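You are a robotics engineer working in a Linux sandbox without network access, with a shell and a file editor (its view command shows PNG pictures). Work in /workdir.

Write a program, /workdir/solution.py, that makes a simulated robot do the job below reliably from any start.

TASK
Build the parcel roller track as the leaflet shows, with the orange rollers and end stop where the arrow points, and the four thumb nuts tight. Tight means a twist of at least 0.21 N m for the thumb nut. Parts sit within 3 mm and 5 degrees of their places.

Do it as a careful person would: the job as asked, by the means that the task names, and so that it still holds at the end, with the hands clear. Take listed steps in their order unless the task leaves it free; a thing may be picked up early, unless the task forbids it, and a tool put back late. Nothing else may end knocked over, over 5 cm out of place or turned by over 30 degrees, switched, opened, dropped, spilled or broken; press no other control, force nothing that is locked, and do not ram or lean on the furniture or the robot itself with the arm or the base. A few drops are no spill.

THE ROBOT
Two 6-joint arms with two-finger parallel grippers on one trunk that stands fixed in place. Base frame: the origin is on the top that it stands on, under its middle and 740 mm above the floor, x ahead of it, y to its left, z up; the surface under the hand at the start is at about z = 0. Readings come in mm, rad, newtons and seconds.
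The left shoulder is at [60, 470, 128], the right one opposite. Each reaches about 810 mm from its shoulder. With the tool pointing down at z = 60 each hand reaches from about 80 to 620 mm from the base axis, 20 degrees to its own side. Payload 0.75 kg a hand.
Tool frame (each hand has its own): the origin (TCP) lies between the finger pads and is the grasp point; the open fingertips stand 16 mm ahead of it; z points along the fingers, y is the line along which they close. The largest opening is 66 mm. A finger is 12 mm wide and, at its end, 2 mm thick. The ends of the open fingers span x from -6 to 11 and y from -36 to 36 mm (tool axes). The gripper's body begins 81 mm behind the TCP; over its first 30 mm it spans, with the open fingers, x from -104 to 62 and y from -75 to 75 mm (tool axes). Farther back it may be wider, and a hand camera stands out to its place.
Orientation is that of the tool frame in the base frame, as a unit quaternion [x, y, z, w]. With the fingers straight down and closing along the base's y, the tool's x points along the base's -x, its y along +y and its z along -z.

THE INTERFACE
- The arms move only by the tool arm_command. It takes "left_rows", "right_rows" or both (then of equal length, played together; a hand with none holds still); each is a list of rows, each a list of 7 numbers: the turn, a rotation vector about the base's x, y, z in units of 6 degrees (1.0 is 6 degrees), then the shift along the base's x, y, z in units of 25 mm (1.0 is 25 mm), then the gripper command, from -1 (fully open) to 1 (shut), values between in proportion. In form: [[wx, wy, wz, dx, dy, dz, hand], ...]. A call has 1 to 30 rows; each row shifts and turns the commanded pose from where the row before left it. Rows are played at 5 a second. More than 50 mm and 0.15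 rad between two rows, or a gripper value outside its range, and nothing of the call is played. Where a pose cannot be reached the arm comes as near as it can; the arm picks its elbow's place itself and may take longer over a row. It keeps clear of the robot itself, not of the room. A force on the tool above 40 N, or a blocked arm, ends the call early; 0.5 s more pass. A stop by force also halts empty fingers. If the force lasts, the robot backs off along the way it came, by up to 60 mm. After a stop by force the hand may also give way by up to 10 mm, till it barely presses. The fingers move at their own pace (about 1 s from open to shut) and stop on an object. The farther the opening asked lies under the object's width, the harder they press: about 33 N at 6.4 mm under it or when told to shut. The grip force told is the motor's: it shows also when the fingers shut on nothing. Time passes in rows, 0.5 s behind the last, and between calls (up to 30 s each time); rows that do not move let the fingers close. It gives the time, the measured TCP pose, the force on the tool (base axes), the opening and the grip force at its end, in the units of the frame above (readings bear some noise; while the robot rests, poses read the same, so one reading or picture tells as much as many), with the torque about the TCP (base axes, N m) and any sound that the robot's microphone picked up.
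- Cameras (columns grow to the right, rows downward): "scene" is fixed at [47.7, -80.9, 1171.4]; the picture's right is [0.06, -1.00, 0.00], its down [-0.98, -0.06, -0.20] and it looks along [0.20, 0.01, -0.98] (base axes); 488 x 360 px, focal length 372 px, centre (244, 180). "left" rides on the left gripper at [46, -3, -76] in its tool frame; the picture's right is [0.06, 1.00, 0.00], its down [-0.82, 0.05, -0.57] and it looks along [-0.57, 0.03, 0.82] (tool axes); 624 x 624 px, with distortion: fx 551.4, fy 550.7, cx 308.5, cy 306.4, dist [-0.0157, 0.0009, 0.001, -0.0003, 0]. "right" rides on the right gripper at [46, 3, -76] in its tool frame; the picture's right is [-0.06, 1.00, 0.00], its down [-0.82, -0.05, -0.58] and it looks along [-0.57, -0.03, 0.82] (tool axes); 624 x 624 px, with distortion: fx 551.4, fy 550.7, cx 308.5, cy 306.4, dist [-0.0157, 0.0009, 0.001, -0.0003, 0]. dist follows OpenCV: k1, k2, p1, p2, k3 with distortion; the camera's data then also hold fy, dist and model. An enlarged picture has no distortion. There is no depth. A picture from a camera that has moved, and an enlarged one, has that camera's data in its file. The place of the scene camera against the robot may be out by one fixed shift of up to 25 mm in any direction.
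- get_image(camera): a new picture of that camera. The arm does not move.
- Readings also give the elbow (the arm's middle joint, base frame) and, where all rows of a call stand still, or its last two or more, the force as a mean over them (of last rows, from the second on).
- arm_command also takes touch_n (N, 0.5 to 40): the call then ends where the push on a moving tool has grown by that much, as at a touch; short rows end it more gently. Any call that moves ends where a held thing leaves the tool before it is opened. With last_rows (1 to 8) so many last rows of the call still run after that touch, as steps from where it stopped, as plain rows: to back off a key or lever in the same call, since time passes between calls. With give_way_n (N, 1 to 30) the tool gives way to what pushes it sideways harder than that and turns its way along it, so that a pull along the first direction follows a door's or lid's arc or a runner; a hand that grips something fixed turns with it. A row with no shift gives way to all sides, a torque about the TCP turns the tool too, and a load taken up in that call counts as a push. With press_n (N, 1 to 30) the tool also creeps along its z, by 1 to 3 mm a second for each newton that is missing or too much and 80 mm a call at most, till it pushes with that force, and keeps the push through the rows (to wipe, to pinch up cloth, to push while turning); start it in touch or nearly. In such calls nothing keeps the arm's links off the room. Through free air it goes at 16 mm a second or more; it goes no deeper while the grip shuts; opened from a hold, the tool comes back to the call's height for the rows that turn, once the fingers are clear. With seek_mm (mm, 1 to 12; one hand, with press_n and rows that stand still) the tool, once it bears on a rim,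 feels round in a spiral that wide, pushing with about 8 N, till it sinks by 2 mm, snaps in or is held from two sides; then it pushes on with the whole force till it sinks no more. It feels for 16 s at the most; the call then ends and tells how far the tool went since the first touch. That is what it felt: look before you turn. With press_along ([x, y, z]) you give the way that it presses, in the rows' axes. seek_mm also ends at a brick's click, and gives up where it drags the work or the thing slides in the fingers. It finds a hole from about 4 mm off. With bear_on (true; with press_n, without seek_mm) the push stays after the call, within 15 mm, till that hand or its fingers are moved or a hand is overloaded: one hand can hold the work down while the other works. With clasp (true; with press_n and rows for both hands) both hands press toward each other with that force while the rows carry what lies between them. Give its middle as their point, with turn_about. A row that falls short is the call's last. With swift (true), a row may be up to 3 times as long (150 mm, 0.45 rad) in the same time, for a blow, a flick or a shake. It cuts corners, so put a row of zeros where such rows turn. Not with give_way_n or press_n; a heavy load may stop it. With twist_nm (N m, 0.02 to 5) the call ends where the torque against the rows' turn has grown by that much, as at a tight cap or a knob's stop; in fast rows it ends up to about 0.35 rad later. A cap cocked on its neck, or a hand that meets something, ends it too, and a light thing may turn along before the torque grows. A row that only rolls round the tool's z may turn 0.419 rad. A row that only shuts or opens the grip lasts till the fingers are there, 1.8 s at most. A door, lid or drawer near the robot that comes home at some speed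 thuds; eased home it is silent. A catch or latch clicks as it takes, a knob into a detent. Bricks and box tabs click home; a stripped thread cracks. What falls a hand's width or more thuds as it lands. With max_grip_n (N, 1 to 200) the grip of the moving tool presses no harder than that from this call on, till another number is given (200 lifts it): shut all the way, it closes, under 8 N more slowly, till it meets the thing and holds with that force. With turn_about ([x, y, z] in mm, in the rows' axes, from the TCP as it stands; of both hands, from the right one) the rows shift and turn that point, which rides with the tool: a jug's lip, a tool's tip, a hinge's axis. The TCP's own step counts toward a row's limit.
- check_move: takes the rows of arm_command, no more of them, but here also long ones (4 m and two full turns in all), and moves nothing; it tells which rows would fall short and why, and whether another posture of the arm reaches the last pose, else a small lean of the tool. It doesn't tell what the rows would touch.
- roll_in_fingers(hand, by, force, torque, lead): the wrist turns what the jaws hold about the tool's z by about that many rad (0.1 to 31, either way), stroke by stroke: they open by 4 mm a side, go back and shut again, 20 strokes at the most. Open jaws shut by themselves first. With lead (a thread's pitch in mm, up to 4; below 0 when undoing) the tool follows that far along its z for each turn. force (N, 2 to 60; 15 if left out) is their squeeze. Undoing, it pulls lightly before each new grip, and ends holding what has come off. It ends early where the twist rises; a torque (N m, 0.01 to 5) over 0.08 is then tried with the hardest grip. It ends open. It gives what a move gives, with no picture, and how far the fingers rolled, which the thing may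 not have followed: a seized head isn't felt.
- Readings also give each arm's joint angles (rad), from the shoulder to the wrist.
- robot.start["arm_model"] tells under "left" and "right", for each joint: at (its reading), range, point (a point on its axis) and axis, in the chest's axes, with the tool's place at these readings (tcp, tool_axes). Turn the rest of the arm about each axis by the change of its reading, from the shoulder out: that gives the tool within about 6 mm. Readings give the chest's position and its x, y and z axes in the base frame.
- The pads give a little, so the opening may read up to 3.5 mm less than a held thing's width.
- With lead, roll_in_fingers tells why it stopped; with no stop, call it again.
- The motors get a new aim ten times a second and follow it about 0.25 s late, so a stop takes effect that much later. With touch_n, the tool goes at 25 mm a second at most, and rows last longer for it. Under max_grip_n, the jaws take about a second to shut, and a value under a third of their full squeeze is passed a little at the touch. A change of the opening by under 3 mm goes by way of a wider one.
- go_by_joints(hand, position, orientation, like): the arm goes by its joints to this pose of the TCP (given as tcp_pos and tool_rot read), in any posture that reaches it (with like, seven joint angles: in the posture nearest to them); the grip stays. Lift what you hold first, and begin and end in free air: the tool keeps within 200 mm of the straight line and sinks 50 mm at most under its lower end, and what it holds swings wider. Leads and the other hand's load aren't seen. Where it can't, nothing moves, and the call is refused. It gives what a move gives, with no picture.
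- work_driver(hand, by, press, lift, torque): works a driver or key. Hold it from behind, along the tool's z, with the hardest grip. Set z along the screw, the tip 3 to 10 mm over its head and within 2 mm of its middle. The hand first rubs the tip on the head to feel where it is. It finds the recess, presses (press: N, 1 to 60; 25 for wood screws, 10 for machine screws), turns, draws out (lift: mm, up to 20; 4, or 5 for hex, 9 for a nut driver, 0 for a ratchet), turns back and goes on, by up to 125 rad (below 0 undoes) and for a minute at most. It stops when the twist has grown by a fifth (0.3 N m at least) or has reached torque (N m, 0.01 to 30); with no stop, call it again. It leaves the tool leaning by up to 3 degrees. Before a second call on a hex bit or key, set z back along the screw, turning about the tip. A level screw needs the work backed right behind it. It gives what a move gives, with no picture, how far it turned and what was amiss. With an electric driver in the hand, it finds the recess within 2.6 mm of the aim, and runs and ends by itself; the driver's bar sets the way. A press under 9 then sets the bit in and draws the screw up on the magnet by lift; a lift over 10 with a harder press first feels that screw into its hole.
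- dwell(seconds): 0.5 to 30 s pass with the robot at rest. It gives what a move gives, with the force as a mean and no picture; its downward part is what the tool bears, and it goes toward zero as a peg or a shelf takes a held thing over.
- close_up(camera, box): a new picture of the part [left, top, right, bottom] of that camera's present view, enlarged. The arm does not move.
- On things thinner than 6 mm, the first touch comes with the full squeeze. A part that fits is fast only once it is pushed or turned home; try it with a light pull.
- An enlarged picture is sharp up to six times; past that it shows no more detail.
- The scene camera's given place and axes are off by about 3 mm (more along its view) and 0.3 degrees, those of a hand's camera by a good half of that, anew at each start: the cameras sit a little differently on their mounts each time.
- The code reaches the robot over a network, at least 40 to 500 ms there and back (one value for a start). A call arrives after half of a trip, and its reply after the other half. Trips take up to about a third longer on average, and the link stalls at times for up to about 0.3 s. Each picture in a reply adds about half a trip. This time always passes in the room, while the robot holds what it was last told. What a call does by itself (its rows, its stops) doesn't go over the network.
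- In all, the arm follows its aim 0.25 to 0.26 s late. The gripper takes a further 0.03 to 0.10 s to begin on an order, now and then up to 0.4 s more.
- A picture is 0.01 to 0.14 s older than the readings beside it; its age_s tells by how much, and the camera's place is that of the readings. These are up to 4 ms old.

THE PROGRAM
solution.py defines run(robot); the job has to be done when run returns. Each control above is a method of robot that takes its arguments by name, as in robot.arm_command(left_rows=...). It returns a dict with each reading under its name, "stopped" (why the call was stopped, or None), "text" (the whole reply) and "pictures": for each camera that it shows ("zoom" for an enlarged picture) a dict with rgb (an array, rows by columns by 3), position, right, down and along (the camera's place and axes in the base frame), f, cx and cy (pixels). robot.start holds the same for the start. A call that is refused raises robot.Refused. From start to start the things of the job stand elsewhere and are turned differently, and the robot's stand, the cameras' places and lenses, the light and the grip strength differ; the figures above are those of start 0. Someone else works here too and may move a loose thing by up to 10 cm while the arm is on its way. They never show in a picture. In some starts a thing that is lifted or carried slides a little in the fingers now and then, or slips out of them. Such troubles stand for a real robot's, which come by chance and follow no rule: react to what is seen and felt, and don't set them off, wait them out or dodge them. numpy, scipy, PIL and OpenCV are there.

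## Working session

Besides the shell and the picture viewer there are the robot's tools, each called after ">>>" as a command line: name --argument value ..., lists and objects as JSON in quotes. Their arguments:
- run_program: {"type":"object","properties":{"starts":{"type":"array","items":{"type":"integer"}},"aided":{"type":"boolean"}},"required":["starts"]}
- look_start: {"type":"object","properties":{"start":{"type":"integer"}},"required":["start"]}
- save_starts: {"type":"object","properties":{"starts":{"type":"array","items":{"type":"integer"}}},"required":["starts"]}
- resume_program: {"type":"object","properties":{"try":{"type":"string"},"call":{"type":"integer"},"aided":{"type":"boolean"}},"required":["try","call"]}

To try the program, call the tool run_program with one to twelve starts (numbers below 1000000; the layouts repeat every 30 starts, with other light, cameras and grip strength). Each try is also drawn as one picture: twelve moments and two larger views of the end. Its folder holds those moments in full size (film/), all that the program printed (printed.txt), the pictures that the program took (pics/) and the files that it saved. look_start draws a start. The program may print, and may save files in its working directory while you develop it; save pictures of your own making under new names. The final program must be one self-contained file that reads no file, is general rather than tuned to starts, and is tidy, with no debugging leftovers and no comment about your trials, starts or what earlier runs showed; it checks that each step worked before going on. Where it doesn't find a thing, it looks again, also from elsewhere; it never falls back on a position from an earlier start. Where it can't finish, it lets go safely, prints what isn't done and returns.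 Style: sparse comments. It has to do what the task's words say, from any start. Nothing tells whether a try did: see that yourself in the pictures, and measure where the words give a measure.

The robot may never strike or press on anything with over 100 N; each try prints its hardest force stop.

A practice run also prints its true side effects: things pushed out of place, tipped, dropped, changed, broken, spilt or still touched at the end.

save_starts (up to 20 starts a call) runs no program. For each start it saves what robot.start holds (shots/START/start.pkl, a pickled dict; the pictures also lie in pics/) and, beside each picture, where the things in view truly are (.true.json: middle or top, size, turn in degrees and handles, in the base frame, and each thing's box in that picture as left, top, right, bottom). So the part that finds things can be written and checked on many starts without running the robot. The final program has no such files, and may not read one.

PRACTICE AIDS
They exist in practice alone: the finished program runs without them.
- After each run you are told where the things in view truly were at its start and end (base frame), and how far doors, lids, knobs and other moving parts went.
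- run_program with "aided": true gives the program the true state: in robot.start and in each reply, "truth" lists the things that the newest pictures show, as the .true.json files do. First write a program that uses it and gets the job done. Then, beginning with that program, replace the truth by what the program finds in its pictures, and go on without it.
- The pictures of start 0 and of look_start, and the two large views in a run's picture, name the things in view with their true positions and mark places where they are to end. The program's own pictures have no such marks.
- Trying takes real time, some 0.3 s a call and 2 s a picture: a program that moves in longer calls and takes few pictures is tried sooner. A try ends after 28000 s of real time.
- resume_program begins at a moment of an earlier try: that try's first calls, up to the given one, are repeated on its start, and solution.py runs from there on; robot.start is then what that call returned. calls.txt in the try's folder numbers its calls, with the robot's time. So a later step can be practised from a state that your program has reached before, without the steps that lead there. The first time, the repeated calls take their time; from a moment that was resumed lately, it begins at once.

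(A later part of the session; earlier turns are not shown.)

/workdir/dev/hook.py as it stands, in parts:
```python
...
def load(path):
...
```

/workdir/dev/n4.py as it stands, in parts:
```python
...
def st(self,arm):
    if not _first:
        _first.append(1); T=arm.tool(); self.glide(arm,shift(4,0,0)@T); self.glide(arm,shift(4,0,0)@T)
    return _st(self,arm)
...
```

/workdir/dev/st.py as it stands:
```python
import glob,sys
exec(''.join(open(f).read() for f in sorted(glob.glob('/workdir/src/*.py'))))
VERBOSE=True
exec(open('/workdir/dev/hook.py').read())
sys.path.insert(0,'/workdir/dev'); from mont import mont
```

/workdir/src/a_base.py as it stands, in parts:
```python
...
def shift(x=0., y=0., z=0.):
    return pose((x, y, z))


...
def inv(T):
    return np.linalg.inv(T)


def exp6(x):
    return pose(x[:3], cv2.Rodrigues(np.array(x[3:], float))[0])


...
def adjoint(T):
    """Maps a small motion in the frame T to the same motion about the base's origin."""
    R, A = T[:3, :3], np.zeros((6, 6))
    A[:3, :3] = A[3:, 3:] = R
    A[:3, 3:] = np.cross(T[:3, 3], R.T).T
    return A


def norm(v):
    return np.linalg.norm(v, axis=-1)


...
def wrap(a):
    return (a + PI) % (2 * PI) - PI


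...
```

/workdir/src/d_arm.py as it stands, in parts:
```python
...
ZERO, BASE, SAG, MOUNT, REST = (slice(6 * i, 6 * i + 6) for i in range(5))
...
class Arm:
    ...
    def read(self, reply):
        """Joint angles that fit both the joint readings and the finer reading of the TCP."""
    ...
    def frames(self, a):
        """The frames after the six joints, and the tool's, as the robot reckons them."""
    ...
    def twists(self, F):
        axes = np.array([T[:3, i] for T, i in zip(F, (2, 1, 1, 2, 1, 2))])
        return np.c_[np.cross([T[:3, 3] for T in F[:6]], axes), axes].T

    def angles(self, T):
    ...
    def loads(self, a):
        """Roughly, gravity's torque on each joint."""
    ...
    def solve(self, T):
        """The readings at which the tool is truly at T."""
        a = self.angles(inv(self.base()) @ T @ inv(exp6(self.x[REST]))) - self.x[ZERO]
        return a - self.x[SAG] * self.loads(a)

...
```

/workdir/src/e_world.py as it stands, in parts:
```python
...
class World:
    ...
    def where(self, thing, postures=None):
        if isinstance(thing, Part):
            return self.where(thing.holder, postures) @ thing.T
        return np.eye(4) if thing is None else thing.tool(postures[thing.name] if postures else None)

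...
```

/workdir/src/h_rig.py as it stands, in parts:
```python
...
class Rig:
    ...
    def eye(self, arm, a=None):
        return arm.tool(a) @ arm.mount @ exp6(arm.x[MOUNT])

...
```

View /workdir/view/a.png

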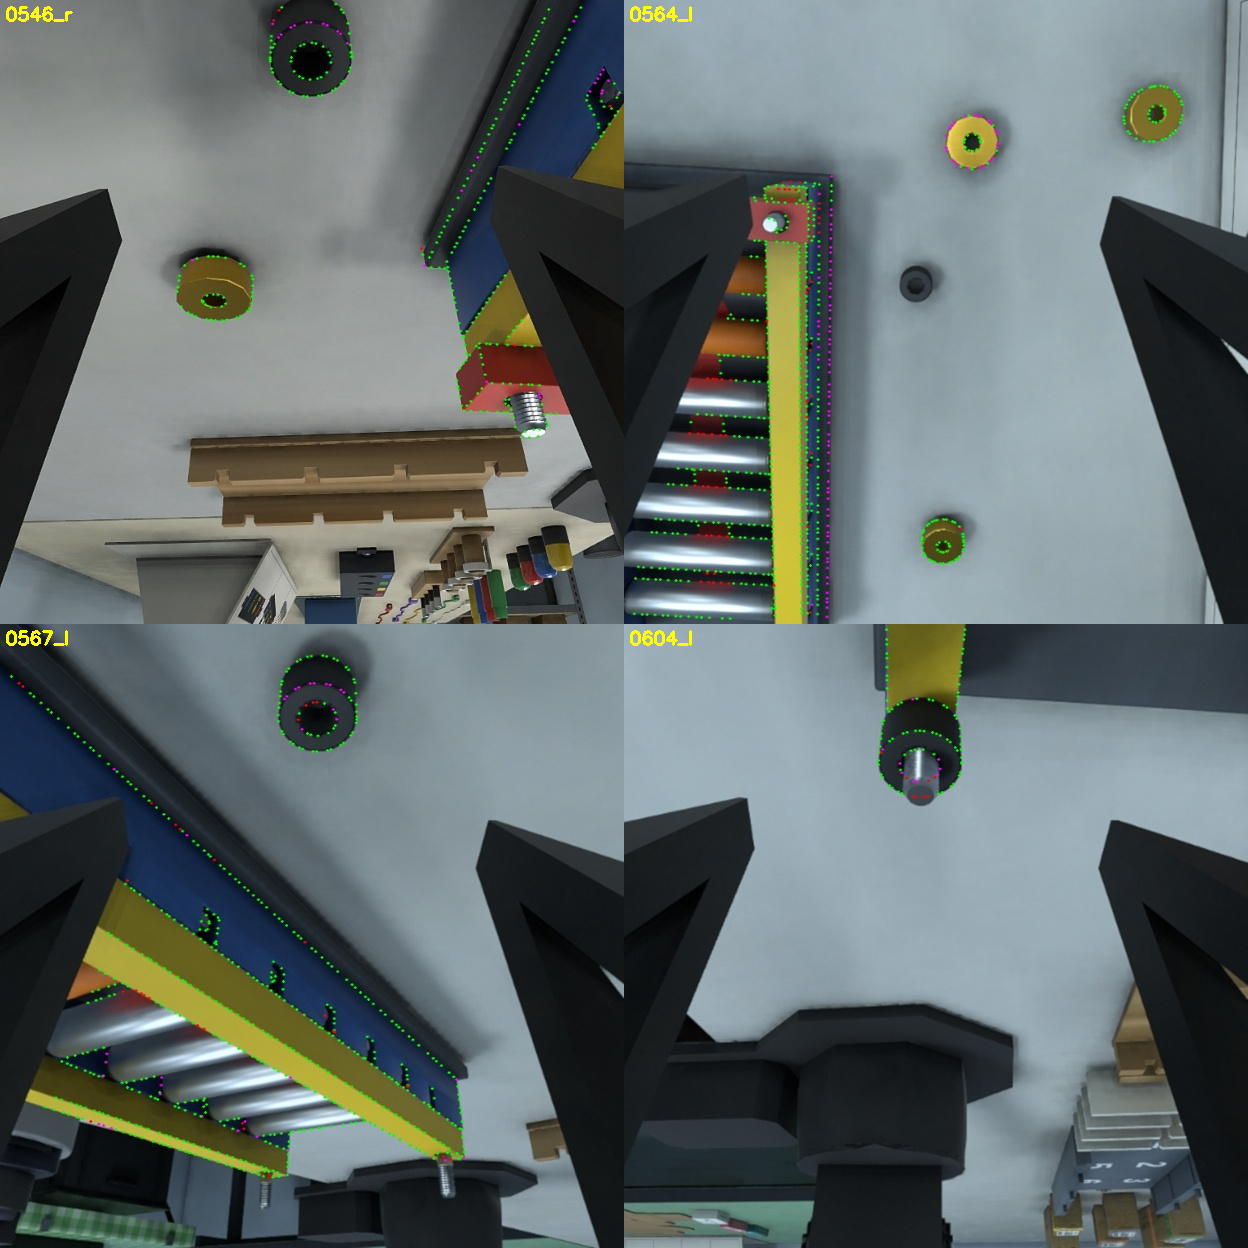

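```bash
cd /workdir; grep -nE "stopped|thread|tighten" runs/025_start0/printed.txt | cut -c1-150 | head -50; python3 - <<'E'
import pickle,numpy as np
np.set_printoptions(precision=1,suppress=True,linewidth=200)
L=pickle.load(open('/workdir/runs/025_start0/moves.pkl','rb'))
for n,t,name,tgt,a,cmd,bias,f in L:
    if 675<n<790: print(n,name[0],'err',(a-tgt)*1000,'a-cmd',(((a-cmd)+np.pi)%(2*np.pi)-np.pi)*1000,'bias',bias*1000)
E
```

```text
23:   thread False z 81.7 [ 0.1 -0.8 -2.5]
52:   thread True z 75.7 [ 0.2 -4.3  0.1]
70:   [757] arm_command stopped=stopped in row 11 (left hand): the torque grew by the amount asked; the commanded pose is now the measured one | 
75:   [765] arm_command stopped=stopped in row 12 (left hand): the torque grew by the amount asked; the commanded pose is now the measured one | 
76:   tighten True twist 0.36 room 5.6 h 68.3
102:   thread False z 84.2 [ 0.  -0.8 -1.5]
116:   thread True z 76.3 [-1.2  0.1 -2.7]
140:   [885] arm_command stopped=stopped in row 10 (right hand): the torque grew by the amount asked; the commanded pose is now the measured one | 
145:   [893] arm_command stopped=stopped in row 7 (right hand): the torque grew by the amount asked; the commanded pose is now the measured one | 
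146:   tighten True twist 0.30 room 3.6 h 68.8
166:   thread False z 85.6 [-0.4 -0.6 -4.1]
185:   thread False z 84.3 [ 0.7 -0.5 -2.1]
206:   thread True z 75.2 [ 4.1 -6.  -2.2]
215:   [996] arm_command stopped=stopped in row 5 (left hand): the torque grew by the amount asked; the commanded pose is now the measured one | 
220:   tighten False twist 0.04 room 5.6 h 72.7
225:   [1014] arm_command stopped=stopped in row 5 (left hand): the torque grew by the amount asked; the commanded pose is now the measured one | 
230:   tighten False twist 0.00 room 5.6 h 72.1
237:   [1038] arm_command stopped=stopped in row 12 (left hand): the held thing left the tool; the commanded pose is now the measured one | 
242:   tighten False twist 0.05 room 5.6 h 69.9
251:   tighten False twist 0.03 room 5.6 h 68.0
253:   [1075] arm_command stopped=stopped in row 8 (left hand): the torque grew by the amount asked; the commanded pose is now the measured one | 
258:   [1083] arm_command stopped=stopped in row 4 (left hand): the torque grew by the amount asked; the commanded pose is now the measured one | 
259:   tighten True twist 0.38 room 5.6 h 68.0
285:   thread True z 76.6 [1.9 2.5 1.1]
306:   [1169] arm_command stopped=stopped in row 10 (right hand): the torque grew by the amount asked; the commanded pose is now the measured one | 
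311:   [1177] arm_command stopped=stopped in row 11 (right hand): the torque grew by the amount asked; the commanded pose is now the measured one | 
312:   tighten True twist 0.40 room 5.6 h 68.7
676 l err [-1.8 -0.7  3.1  5.3 -1.1 -2.6] a-cmd [-12.7   8.6  -5.9  19.8  15.9 -16.2] bias [ 10.1  -6.1   6.1 -12.5 -12.   12.6]
677 l err [-1.4 -3.2  0.7  2.6  0.8  1.1] a-cmd [-13.2  -7.7  -6.9  19.5  17.3 -13.7] bias [ 10.8  -4.6   5.8 -13.6 -12.4  12.1]
678 l err [-1.4  1.1  0.5  1.9  2.4 -3.4] a-cmd [-13.8  -4.8  10.3  16.   10.3 -17.7] bias [ 11.4  -5.1   5.5 -13.6 -13.5  13.6]
679 l err [-2.1 -0.5 -0.9  0.  -0.8 -2.1] a-cmd [-15.1  15.9   5.2  18.1  17.2 -18. ] bias [ 12.4  -4.9   5.5 -13.7 -13.1  14.6]
682 l err [ -0.4  -8.3 -20.5   1.1  10.1   2.6] a-cmd [-0.2  2.6 -5.  -0.6  5.6  4.8] bias [ 0.   3.7  9.   0.  -4.5 -1.2]
683 l err [-17.3  29.2 -45.4  28.9  68.5 -15.9] a-cmd [-15.7  15.  -44.2  28.5  68.5 -12.5] bias [  7.8  -5.3   9.    0.  -13.5   6. ]
686 l err [-13.7  19.2 -50.   33.8  54.4 -24.9] a-cmd [-23.1  35.4 -60.5  38.2  72.4 -33.1] bias [ 13.9 -13.9  18.   -9.  -22.5  15. ]
687 l err [ -2.7  11.2 -44.6  23.7  51.3 -18.3] a-cmd [-18.2  36.  -64.1  37.1  78.4 -35.5] bias [ 15.1 -19.   27.  -18.  -31.5  23.2]
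688 l err [  0.9   6.7 -39.6  14.3  44.4  -1.6] a-cmd [-15.8  36.5 -68.1  36.7  80.4 -27. ] bias [ 14.7 -22.   36.  -24.4 -40.5  23.9]
689 l err [  1.1   3.1 -25.2   4.2  30.9   4.2] a-cmd [-12.2  35.9 -62.7  33.   76.  -21.9] bias [ 14.7 -23.4  45.  -26.3 -49.5  22. ]
690 l err [  1.1   1.5 -17.9   4.3  23.7  -2.6] a-cmd [-12.   35.7 -64.4  35.   77.8 -22.4] bias [ 14.2 -24.1  53.1 -28.3 -58.5  23.2]
691 l err [ 0.5 -1.4 -7.4  4.  15.  -4.7] a-cmd [-12.2  33.5 -62.   36.6  78.1 -30.1] bias [ 14.  -23.4  56.4 -30.  -65.3  25.3]
692 l err [ 1.  -1.5  6.2 -1.6 -2.   0.7] a-cmd [-12.2  11.3 -51.7  32.8  67.8 -26.9] bias [ 14.  -22.8  53.6 -29.3 -64.4  25. ]
693 l err [ 1.4 -1.  -3.3 -1.7  8.6  4.4] a-cmd [-11.   11.1 -41.4  23.2  68.5 -19.2] bias [ 13.4 -22.3  55.1 -28.6 -68.2  25. ]
696 l err [ 0.7 -3.7 -0.2  7.7  3.4 -7.6] a-cmd [-11.1   8.  -39.8  31.8  67.2 -30.5] bias [ 13.1 -20.6  55.2 -32.  -69.8  28.5]
697 l err [-1.7  0.2 -5.7  4.7  0.2 -3.3] a-cmd [-13.6  10.3 -55.6  41.1  74.5 -34. ] bias [ 13.1 -20.7  55.2 -34.1 -69.9  30. ]
698 l err [ 1.   0.5  2.1 -7.6  0.2  6.2] a-cmd [-13.7  23.6 -54.6  31.   70.9 -26. ] bias [ 12.6 -20.7  54.2 -30.7 -69.9  27.2]
699 l err [ 0.3 -0.3 -2.1  6.7 -0.1 -0.9] a-cmd [-10.7  25.8 -40.8  33.   70.7 -25.9] bias [ 12.5 -20.7  55.2 -33.7 -69.9  27.6]
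700 l err [ 0.7  0.1 -3.5 -2.2  2.2 -1. ] a-cmd [-11.3  17.8 -60.1  35.9  71.5 -30.6] bias [ 12.5 -20.7  56.7 -32.7 -69.9  27.6]
703 l err [ 0.3 -3.6  7.3 -0.9 -8.   1.2] a-cmd [-10.6   6.6 -51.   27.5  66.4 -28.5] bias [ 12.3 -19.1  53.5 -32.4 -66.3  27. ]
704 l err [-2.4  2.8 -4.8  6.   2.1 -0.6] a-cmd [-14.4  11.4 -42.7  34.8  72.9 -25.4] bias [ 12.3 -20.4  55.6 -32.4 -67.2  27.3]
705 l err [-2.4  3.3 -1.7 -1.2 -0.6 -1.1] a-cmd [-16.3  34.9 -58.8  35.6  71.2 -29.8] bias [ 13.4 -21.9  56.4 -31.8 -67.   27.3]
706 l err [-0.2 -2.4  3.2 -0.6  2.7  0.9] a-cmd [-15.2  30.7 -54.7  26.8  67.2 -28.6] bias [ 13.5 -20.8  54.9 -31.6 -67.   26.9]
707 l err [-0.7  4.3 -4.6  0.5  2.8  0.6] a-cmd [-14.4  14.5 -44.   29.5  74.3 -24.3] bias [ 13.5 -22.7  57.  -31.6 -68.3  26.9]
708 l err [-0.8  4.4 -3.7  0.4  0.2  0.5] a-cmd [-15.4  38.3 -62.2  34.   73.  -25.1] bias [ 13.5 -24.7  58.6 -31.6 -68.4  26.9]
709 l err [-0.5 -0.9 -0.1  0.6 -0.1  0.6] a-cmd [-15.3  35.1 -60.3  34.   69.1 -25.1] bias [ 13.5 -24.3  58.7 -31.6 -68.4  26.9]
715 l err [  3.8  18.1 -29.7   2.7  43.2   3.2] a-cmd [  5.4   7.5 -14.2  -1.7  38.7   5.4] bias [-1.7 -8.1  9.  -1.2 -9.  -1.4]
716 l err [  0.5  13.1 -21.7  -5.4  33.3   3.2] a-cmd [  3.8  32.5 -32.2   0.2  46.8   6.8] bias [ -1.9 -14.   18.    1.2 -18.   -2.9]
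717 l err [  0.8   5.3 -16.1   2.1  30.8   4.3] a-cmd [  3.6  30.6 -35.6  -3.5  53.3   9.4] bias [ -1.9 -16.4  25.2   0.3 -27.   -4.8]
718 l err [-1.8  0.6 -3.5  1.8 13.2  3.1] a-cmd [  1.4  28.3 -30.3   5.9  44.7  10.1] bias [ -1.9 -16.7  26.8  -0.5 -32.9  -6.2]
723 l err [-3.2 -1.   0.9  1.   5.5 -3.9] a-cmd [ -2.8   5.1 -10.4   0.5  43.    0.1] bias [ -0.5 -16.2  26.4  -0.5 -35.4  -4.4]
724 l err [-3.4  3.  -4.6 -2.6  5.5 -2.3] a-cmd [ -4.5   8.7 -16.3   2.3  45.4  -0.1] bias [  1.  -17.6  26.4   0.7 -37.9  -3.4]
725 l err [-1.5 -1.  -0.6  6.2  1.2 -2.5] a-cmd [ -4.1  27.8 -28.5   1.2  43.6  -1.3] bias [  1.7 -17.1  26.7  -2.1 -38.5  -2.3]
730 l err [ 2.  -1.1 -0.6 -6.4  4.7  7.8] a-cmd [  1.7   5.4 -11.8   0.2  38.7   7.9] bias [  1.7 -16.6  27.    0.7 -40.6  -5.8]
731 l err [ 2.4  2.1 -1.  -0.5  2.1  8. ] a-cmd [  2.3   8.2 -26.   -5.6  47.2  16. ] bias [  0.6 -17.5  27.    1.  -41.5  -9.4]
736 l err [ 0.9 -0.  -2.6 -0.7  2.7 -3.1] a-cmd [ -1.3  28.2 -14.1   2.8  39.7   4.1] bias [  0.2 -17.5  28.1   1.3 -42.7  -8. ]
741 l err [ 2.5  0.5 -2.4 -0.1 -0.5  6.1] a-cmd [  0.8   7.5 -32.1  -4.8  46.8  11.8] bias [  0.2 -17.8  29.2   1.3 -42.5 -10.7]
742 l err [ 0.8  1.5 -1.7  4.3  2.4 -7.8] a-cmd [  2.1  24.9 -32.4   2.5  42.9   5.1] bias [ -0.1 -17.8  30.    1.3 -42.5  -7.2]
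743 l err [ 0.7  0.8 -0.9 -2.1  2.6  3.3] a-cmd [  2.1  29.9 -32.4   1.   49.7   8.3] bias [ -0.1 -18.1  30.4   2.2 -43.7  -8.7]
748 l err [-0.8 -5.5  7.2  3.4 -2.7 -1.2] a-cmd [-2.3  2.1 -7.7 -0.7 37.9  5.3] bias [  0.2 -15.6  27.2   2.2 -43.7  -8.1]
749 l err [-0.6 -1.9  2.6 -0.9 -2.1  2.6] a-cmd [-2.1  3.2 -9.1  1.3 37.1  8.6] bias [  0.2 -14.8  26.    2.6 -42.8  -9.3]
754 l err [-1.7  0.3 -3.4 -0.5 -0.6 -7.5] a-cmd [ -3.6  24.5 -30.9   1.3  46.7  -0.4] bias [  1.  -14.8  27.6   2.8 -42.5  -6. ]
755 l err [-1.7  0.5 -0.9  4.5  0.6 -2.6] a-cmd [ -4.3  19.5 -30.   -0.4  40.5   1.2] bias [  1.8 -14.8  28.    2.8 -42.5  -4.8]
760 l err [  0.5  10.2 -26.1  -9.7  38.1   3.1] a-cmd [  2.1  21.6 -27.6 -14.1  42.6   5.3] bias [-0.2 -4.6  9.   4.3 -9.  -1.4]
761 l err [  0.6  10.7 -27.3  -9.6  39.5   3.2] a-cmd [  1.7  26.6 -37.8 -18.3  53.    6.8] bias [ -0.2  -9.4  18.    8.7 -18.   -2.8]
762 l err [  0.4  10.4 -27.1  -6.3  34.4   3.1] a-cmd [  1.7  31.1 -46.6 -19.4  56.9   8.1] bias [ -0.2 -14.   27.   11.5 -27.   -4.2]
763 l err [  0.5  10.7 -18.1  -2.7  24.    2.9] a-cmd [  1.4  36.1 -46.6 -18.6  55.5   9.4] bias [ -0.2 -18.9  35.2  12.7 -36.   -5.5]
776 l err [-0.1  3.9 -6.5 -2.2  1.4  1.4] a-cmd [ 0.5 15.1  9.  -0.6 -3.1  0.2] bias [ 0.  -1.8  2.9  0.  -0.6  0. ]
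779 r err [ -0.7  -9.8  14.4  -5.1 -11.4  -8. ] a-cmd [ -2.5 -20.5  32.   -4.9 -11.9   1.1] bias [  3.9   9.2 -10.7   7.2   2.8  -2.1]
780 r err [ 0.8  1.3  0.8 -3.3 -9.4  1.7] a-cmd [ -4.3 -15.2  20.2 -14.9  -7.7   1.6] bias [  3.9   8.6 -10.7   8.7   7.   -2.9]
783 r err [ 1.3  2.7  1.6 -3.3 -0.5  4.2] a-cmd [ -1.8 -13.1  10.8  -7.6  -3.1   9.3] bias [  3.9   7.4 -11.4  10.2   7.3  -4.8]
784 r err [ 1.2  0.1  4.4  8.9 -4.3 -3.1] a-cmd [ -1.1 -14.4  14.3  -5.7  -7.1   3.8] bias [  3.3   7.3 -13.4   6.2   9.2  -3.3]
785 r err [ 1.1 -0.4  6.1 -3.7 -6.4 -0.1] a-cmd [ -0.7 -14.9  18.   -5.5 -11.1   1. ] bias [  2.9   7.5 -16.2   7.9  12.1  -3.3]
786 r err [ 0.6 -0.5 -2.3  5.   2.7 -4.7] a-cmd [ -0.6  -6.4  29.4  -7.3 -13.9  -1.7] bias [  2.6   7.5 -15.1   5.6  10.9  -3.3]
787 r err [ 0.9 -0.2  1.8 -0.4 -1.8 -3.5] a-cmd [-0.6 -7.  15.4 -1.6 -8.1 -2.4] bias [  2.6   7.5 -15.9   5.8  11.7  -1.7]
789 r err [ 0.3  3.3 -7.5 -2.2  5.7  3.7] a-cmd [ -0.6  17.6  23.9  -6.6 -10.5   6.2] bias [  2.4   6.  -12.6   5.8   9.1  -1.7]
```

```bash
cd /workdir; cat > dev/c1.py <<'E'
exec(open('/workdir/dev/st.py').read())
from scipy.optimize import least_squares
J,n=load('/workdir/runs/020_start0/state_0654_nut.pkl')
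L=pickle.load(open('/workdir/runs/020_start0/moves.pkl','rb'))
for arm in J.arms:
    R=[l for l in L if l[2]==arm.name]
    tgt=np.array([l[3] for l in R]); a=np.array([l[4] for l in R]); cmd=np.array([l[5] for l in R])
    prev=np.vstack([a[:1],a[:-1]]); sl=np.clip((tgt-prev)/.001,-1,1)
    C=arm.frames(cmd)[-1]; ld=arm.loads(a)
    ok=(abs(a-prev)>.003)&(np.sign(a-prev)==np.sign(sl))
    print(arm.name,len(R),ok.sum(0),'zero',arm.x[ZERO]*1000,'sag',arm.x[SAG]*1000)
    def res(x,use):
        x=x*use
        T=shift(*x[:3])@C@exp6(np.r_[0,0,0,x[3:6]/1000])
        d=wrap(a-arm.angles(T))*1000
        return (d-x[6:12]-x[12:18]*ld+(x[18:24]+x[24:30]*abs(ld))*np.sign(a-prev))*ok
    for name,use in ('all',np.ones(30)),('noE',np.r_[np.zeros(6),np.ones(24)]),('no const',np.r_[np.ones(6),np.zeros(6),np.ones(18)]):
        r=least_squares(lambda x:np.r_[res(x,use).ravel(),x*.02],np.zeros(30),loss='soft_l1',f_scale=3)
        e=res(r.x,use); print(' ',name,'rms',np.sqrt((e**2).sum(0)/ok.sum(0)),'\n',r.x.reshape(5,6))
    print(' loads mean',ld.mean(0),'sd',ld.std(0))
E
python3 dev/c1.py
```

```text
left 240 [ 59 176 194 150 207 123] zero [  9.86  -4.06   2.63 -35.17  -0.02   8.07] sag [ 0.    0.04 -0.69  0.9   0.01  0.  ]
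  all rms [3.08 2.39 3.9  2.36 3.7  4.06] 
 [[ -1.06   0.16   5.37   9.77 -11.55   1.37]
 [  0.     4.69  -0.26   0.41  -1.77   0.27]
 [ -0.     1.98   2.39   7.15   0.75   0.  ]
 [  2.79   1.11   9.93   1.6    3.19   2.25]
 [  0.     1.59  -0.43   5.75   2.62   0.  ]]
  noE rms [ 6.01  6.36 10.46  8.88 13.04  8.75] 
 [[  0.     0.     0.     0.     0.     0.  ]
 [  3.04  -6.36  -6.06  -6.02   1.14   4.84]
 [  0.     1.77   3.83 -37.03 -10.82   0.  ]
 [  2.8    3.58  22.66   4.56   2.38   3.45]
 [ -0.     1.41  -4.    18.36   4.08   0.  ]]
  no const rms [3.06 2.58 3.95 2.38 3.73 4.  ] 
 [[ -0.88   0.18   4.78   9.66 -11.53   1.31]
 [  0.     0.    -0.    -0.     0.     0.  ]
 [ -0.     2.5    2.08   8.2    0.52   0.  ]
 [  2.68   1.23   8.57   1.51   3.17   2.35]
 [  0.     1.61  -0.1    6.81   2.06   0.  ]]
 loads mean [ 0.    6.96  3.71 -0.    0.01 -0.  ] sd [0.   2.05 0.27 0.08 0.08 0.  ]
right 230 [ 63 143 201 122 189 120] zero [ 16.1    5.58   3.61 -54.16   1.   -30.95] sag [ 0.   -0.14 -0.64 -3.98 -3.11  0.  ]
  all rms [2.39 3.15 4.   2.47 4.7  3.92] 
 [[  0.66  -1.11   6.25   6.86 -14.39   1.9 ]
 [  0.67   0.36  -2.17   0.01  -0.3    2.02]
 [ -0.     2.46   2.81  16.3    4.72   0.  ]
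 [  2.32   4.15  -0.29   2.     2.45   2.08]
 [ -0.     1.23   1.94   4.72   5.23   0.  ]]
  noE rms [ 7.49  7.43 11.44 11.15 13.62 12.16] 
 [[  0.     0.     0.     0.     0.     0.  ]
 [ -0.13 -17.66 -20.32 -13.14   8.52   6.69]
 [ -0.     3.3    7.13 -76.7    3.11   0.  ]
 [  3.26   8.91  -4.02   6.76   3.09   3.9 ]
 [ -0.     0.94   2.83 -10.86 -13.83   0.  ]]
  no const rms [2.45 3.15 4.02 2.47 4.7  3.91] 
 [[  0.62  -1.07   6.15   6.83 -14.39   3.81]
 [  0.    -0.     0.    -0.    -0.    -0.  ]
 [ -0.     2.5    2.17  16.32   4.55  -0.  ]
 [  2.23   4.23   0.37   2.     2.46   2.08]
 [  0.     1.23   1.76   4.75   5.45   0.  ]]
 loads mean [ 0.    6.61  3.7  -0.04  0.03 -0.  ] sd [0.   2.21 0.31 0.05 0.07 0.  ]
```

```bash
cd /workdir; cat > dev/c2.py <<'E'
exec(open('/workdir/dev/st.py').read())
from scipy.optimize import minimize
J,n=load('/workdir/runs/020_start0/state_0654_nut.pkl')
L=pickle.load(open('/workdir/runs/020_start0/moves.pkl','rb'))
data=[]
for arm in J.arms:
    R=[l for l in L if l[2]==arm.name]
    tgt=np.array([l[3] for l in R]); a=np.array([l[4] for l in R]); cmd=np.array([l[5] for l in R])
    prev=np.vstack([a[:1]+.1,a[:-1]]); sl=np.clip((tgt-prev)/.001,-1,1)
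    ld=arm.loads(a); Hs=[]
    for q in a:
        F=arm.frames(q); Hs.append(np.linalg.solve(arm.twists(F),adjoint(F[-1])@block_diag(F[-1][:3,:3].T,np.eye(3))))
    data.append((arm,tgt,a,cmd,prev,sl,ld,np.array(Hs),wrap(a-cmd)))
def sim(p,show=False):
    sag=np.r_[0,p[0],p[1],p[2],p[3],0]/1000; f0=np.array([2.4,p[4],8.5,2.2,3,2.2])/1000; f1=np.array([0,p[5],0,p[6],p[6],0])/1000
    r,qb,qf,tau,rs,sf=np.exp(p[7:13]); tot=0; out=[]
    for arm,tgt,a,cmd,prev,sl,ld,Hs,d in data:
        x=np.zeros(18); P=np.diag(np.r_[[8]*3,[.02]*3,[qb/1000]*6,[sf]*6]**2); x[2]=5.5
        for i in range(1,len(a)):
            mv=norm(a[i]-prev[i]); keep=np.exp(-mv/tau-qf)
            f=f0+f1*abs(ld[i]); sc=(f/.003)**.5
            x[6:12]*=keep; P[6:12]*=keep; P[:,6:12]*=keep; P[range(6,12),range(6,12)]+=(1-keep**2)*(qb/1000*sc)**2
            k=abs(sl[i])==1
            if not k.any(): continue
            H=np.c_[Hs[i],np.eye(6),-np.diag(sl[i]*f)][k]
            y=(d[i]-sag*ld[i]+f*sl[i])[k]-H@x
            S=H@P@H.T+np.diag((((r+rs*min(mv,1))/1000*sc)**2)[k]); Si=inv(S)
            m=y@Si@y; tot+=np.linalg.slogdet(S)[1]+(k.sum()+6)*np.log(1+m/6)
            K=P@H.T@Si; x+=K@y; P-=K@H@P
            e=np.full(6,np.nan); e[k]=y; out.append(np.r_[e,mv,(a[i]-tgt[i])])
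        if show: print(x[:3],x[3:12]*1000,x[12:])
    if show:
        o=np.array(out)
        for nm,k in ('small',o[:,6]<.03),('mid',(o[:,6]>=.03)&(o[:,6]<.4)),('big',o[:,6]>=.4):
            print(nm,k.sum(),'new',np.sqrt(np.nanmean(o[k,:6]**2,0))*1000,'old',np.sqrt(np.nanmean(np.where(np.isnan(o[k,:6]),np.nan,o[k,7:])**2,0))*1000)
    return tot
p=np.r_[2.5,2.15,10,3,2.8,1.4,5,np.log([2,2,.02,.5,1,.3])]
print(sim(p,True))
r=minimize(sim,p,method='Powell',options=dict(maxfev=900)); print(r.fun,r.x[:7],np.exp(r.x[7:])); sim(r.x,True)
E
time python3 dev/c2.py
```

```text
[-0.64  0.11  4.75] [  9.14 -11.91   1.24  -1.05   0.81  -1.82  -0.32   2.61  -0.12] [ 0.19  0.03 -0.13  0.03 -0.07  0.43]
[ 0.53 -1.    6.26] [  6.69 -14.91   3.47  -1.03   1.     0.49   0.93   0.47  -1.85] [ 0.1   0.07 -0.2   0.3   0.06  0.25]
small 240 new [1.41 4.21 4.39 2.79 3.8  3.69] old [2.32 2.68 4.1  3.61 4.5  4.45]
mid 154 new [2.13 3.15 3.99 2.72 4.29 4.24] old [4.09 4.35 5.78 5.55 6.95 7.58]
big 74 new [3.24 4.68 5.01 4.08 4.01 4.3 ] old [ 8.07 10.54 16.38 12.35 16.53 12.4 ]
-23453.326310037755
nan [nan nan nan nan nan nan nan] [nan nan nan nan nan nan]
[nan nan nan] [nan nan nan nan nan nan nan nan nan] [nan nan nan nan nan nan]
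[nan nan nan] [nan nan nan nan nan nan nan nan nan] [nan nan nan nan nan nan]
small 240 new [nan nan nan nan nan nan] old [nan nan nan nan nan nan]
mid 154 new [nan nan nan nan nan nan] old [nan nan nan nan nan nan]
big 74 new [nan nan nan nan nan nan] old [nan nan nan nan nan nan]/workdir/dev/c2.py:21: RuntimeWarning: invalid value encountered in sqrt
  f=f0+f1*abs(ld[i]); sc=(f/.003)**.5
numpy/linalg/_linalg.py:2374: RuntimeWarning: invalid value encountered in slogdet
  sign, logdet = _umath_linalg.slogdet(a, signature=signature)
/workdir/dev/c2.py:35: RuntimeWarning: Mean of empty slice
  print(nm,k.sum(),'new',np.sqrt(np.nanmean(o[k,:6]**2,0))*1000,'old',np.sqrt(np.nanmean(np.where(np.isnan(o[k,:6]),np.nan,o[k,7:])**2,0))*1000)

real	0m12.587s
user	0m12.457s
sys	0m0.129s
```

```bash
cd /workdir; sed -i 's/f=f0+f1\*abs(ld\[i\]);/f=abs(f0+f1*abs(ld[i]))+1e-5;/; s/method=.Powell.,options=dict(maxfev=900)/method="L-BFGS-B",options=dict(maxiter=40)/' dev/c2.py; time python3 dev/c2.py; python3 - <<'E'
import pickle,numpy as np
np.set_printoptions(precision=1,suppress=True,linewidth=200)
L=pickle.load(open('/workdir/runs/020_start0/moves.pkl','rb'))
p=None
for n,t,name,tgt,a,cmd,bias,f in L:
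    if 544<n<558 or 586<n<600: print(n,name[0],'want',(tgt-p)*1000 if p is not None else '','got',(a-p)*1000 if p is not None else '','a-cmd',(((a-cmd)+np.pi)%(2*np.pi)-np.pi)*1000)
    p=a
E
```

```text
[-0.64  0.11  4.75] [  9.14 -11.91   1.24  -1.05   0.81  -1.82  -0.32   2.61  -0.12] [ 0.18  0.03 -0.13  0.03 -0.07  0.42]
[ 0.53 -1.    6.26] [  6.7  -14.91   3.47  -1.03   1.     0.49   0.93   0.48  -1.85] [ 0.09  0.07 -0.2   0.3   0.05  0.25]
small 240 new [1.4  4.21 4.39 2.79 3.8  3.69] old [2.32 2.68 4.1  3.61 4.5  4.45]
mid 154 new [2.13 3.15 3.99 2.72 4.29 4.24] old [4.09 4.35 5.78 5.55 6.95 7.58]
big 74 new [3.24 4.68 5.02 4.08 4.01 4.29] old [ 8.07 10.54 16.38 12.35 16.53 12.4 ]
-23454.710898070745
-23752.35439089737 [ 2.56  2.15 10.45  3.24  0.74  0.29  5.07] [1.72 2.4  0.05 0.06 0.56 1.64]
[-0.74  0.14  4.78] [  9.37 -11.98   1.2   -0.52   0.32  -1.13  -1.02   1.51   1.41] [ 0.14  3.61 -0.11 -0.06 -0.07  0.33]
[ 0.55 -1.02  6.25] [  6.86 -14.95   3.57  -1.87   1.32   0.26   1.67   1.08  -3.17] [ 0.03  3.83 -0.23  0.27 -0.05  0.22]
small 240 new [1.33 4.23 4.41 2.77 3.8  3.62] old [2.32 2.68 4.1  3.61 4.5  4.45]
mid 154 new [2.15 3.33 4.05 2.7  4.36 3.96] old [4.09 4.35 5.78 5.55 6.95 7.58]
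big 74 new [3.57 5.32 5.22 4.45 4.84 4.6 ] old [ 8.07 10.54 16.38 12.35 16.53 12.4 ]
545 r want [-2.1 14.7 -8.  -6.8 -5.9 -5.9] got [ -2.8  11.5  -7.2  -4.  -17.9 -10.8] a-cmd [  0.7 -14.6  28.2   5.2 -16.4   3.1]
548 r want [  1.1  37.2  70.7   9.2 -90.4 -20.9] got [  -0.1   31.9   95.1   17.1 -102.4  -29.7] a-cmd [ -3.2 -18.   35.2   2.7 -21.8  -3. ]
549 r want [  1.1   5.3 -24.4  -7.9  12.    8.8] got [ -0.3   4.9 -18.3 -11.4  15.4   8.6] a-cmd [ -4.1 -15.5  42.9   3.6 -20.8  -2.8]
550 r want [ 1.4  0.3 -6.1  3.6 -3.4  0.2] got [  0.3  -0.2 -12.    6.6  -2.3   0.1] a-cmd [ -4.4  -4.4  33.7  -0.3 -12.6  -1. ]
551 r want [ 1.2  0.5  5.8 -3.  -1.   0.1] got [-0.1  0.4  1.6 -6.3  1.3  3.8] a-cmd [ -5.1  -6.8  15.7   3.6 -10.8   3.1]
552 r want [ 1.3  0.1  4.2  3.3 -2.4 -3.7] got [ 1.1 -0.1  9.5  0.  -0.8  0.3] a-cmd [ -4.7  -0.2  23.2  -6.6 -10.6   5.8]
553 r want [ 0.3  0.2 -5.2  3.3 -1.5 -4.1] got [ 0.2  0.4 -5.7  5.8 -7.6 -7.4] a-cmd [ -3.4  -1.2  36.9  -2.3 -17.5   0.3]
554 r want [  0.3  12.8  15.7   1.4 -21.5  -4.1] got [  0.8  13.   20.2   2.4 -19.4  -6.6] a-cmd [ -2.8 -15.   24.6  -2.7 -12.   -0.4]
555 r want [ -0.4   7.    2.6   1.1 -16.1  -1.3] got [ -0.5   7.    3.9   1.9 -10.2  -4. ] a-cmd [ -2.4 -15.1  23.5  -2.5  -7.2  -1.8]
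556 r want [ 0.1 -0.  -1.3 -0.8 -6.   2.8] got [-0.3 -0.5 -8.6 -3.8 -3.6  7.2] a-cmd [-3.5  1.6 32.5  2.  -8.2 -0.2]
557 r want [ 0.4  0.5  7.3  3.  -2.4 -4.5] got [  0.1  -0.3  13.8   6.3 -10.1  -3.9] a-cmd [ -4.   -6.7  26.    0.3 -17.2   2.3]
587 l want [ -1.1   1.1   8.   -1.2 -12.7   3. ] got [ -2.1   3.5   3.9   0.2 -12.6  -0.3] a-cmd [ 6.1 -1.8  0.4 -6.8  4.   8.9]
588 l want [ 1.  -2.4  4.1 -1.4 -0.1  3.4] got [-0.2 -0.9  5.4 -4.7  2.   0.4] a-cmd [  2.2  31.    3.9 -10.8   1.9   7.9]
589 l want [ 1.2 -1.5 -1.3  3.2 -2.1  2.9] got [ -0.4  -1.4 -14.3   9.9   0.1   1.8] a-cmd [  1.8  30.3   7.2 -11.2   6.1   8.4]
590 l want [ 1.6 -0.1 13.  -6.7 -2.1  1.1] got [  0.3  -1.   18.4 -12.2  -7.2   1.7] a-cmd [  1.4  14.8   2.8 -11.6  -0.1   9.6]
591 l want [ 1.2  0.9 -5.4  5.5  5.1 -0.7] got [-0.   0.2 -1.1  7.   6.8  1.6] a-cmd [  0.8  -1.8  21.1 -15.8  -4.6  15.2]
592 l want [ 1.3  0.7 -4.3 -1.5 -1.7 -2.3] got [ 1.3  0.  -8.2 -7.4  0.9 -1.1] a-cmd [  1.5   2.2  14.9 -13.8   6.1  14.9]
593 l want [  0.1   7.3  24.2   4.1 -29.4   2.7] got [ -0.6   5.   27.7   7.8 -33.4   0.6] a-cmd [  2.3  -4.7   3.5 -15.6   0.6   7.8]
596 l want [ 0.2 10.   2.8 -2.9 -5.9  2.7] got [-0.3 10.4 -1.8 -0.4 -2.1  0. ] a-cmd [ 2.  -2.4 13.2 -7.3  7.6  6.8]
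597 l want [  0.6   4.5  15.9  -3.7 -19.9   5. ] got [ -0.7   0.1  20.8  -1.  -26.    0.1] a-cmd [ 0.9 -7.1  4.3 -6.3 -1.2  3.7]
598 l want [ 1.3  6.8  0.  -3.3 -1.1  6. ] got [  3.2   6.1  -1.6 -12.3   0.6  13.9] a-cmd [  3.4  -4.7   7.3 -17.2   4.8  15. ]
599 l want [-1.9  0.7  1.7  9.  -1.7 -7.9] got [-1.7  0.2  0.   6.1 -0.4 -1.7] a-cmd [  5.4  -0.3  -0.8 -22.6   4.9  20.1]
real	1m15.577s
user	1m15.009s
sys	0m0.265s
```

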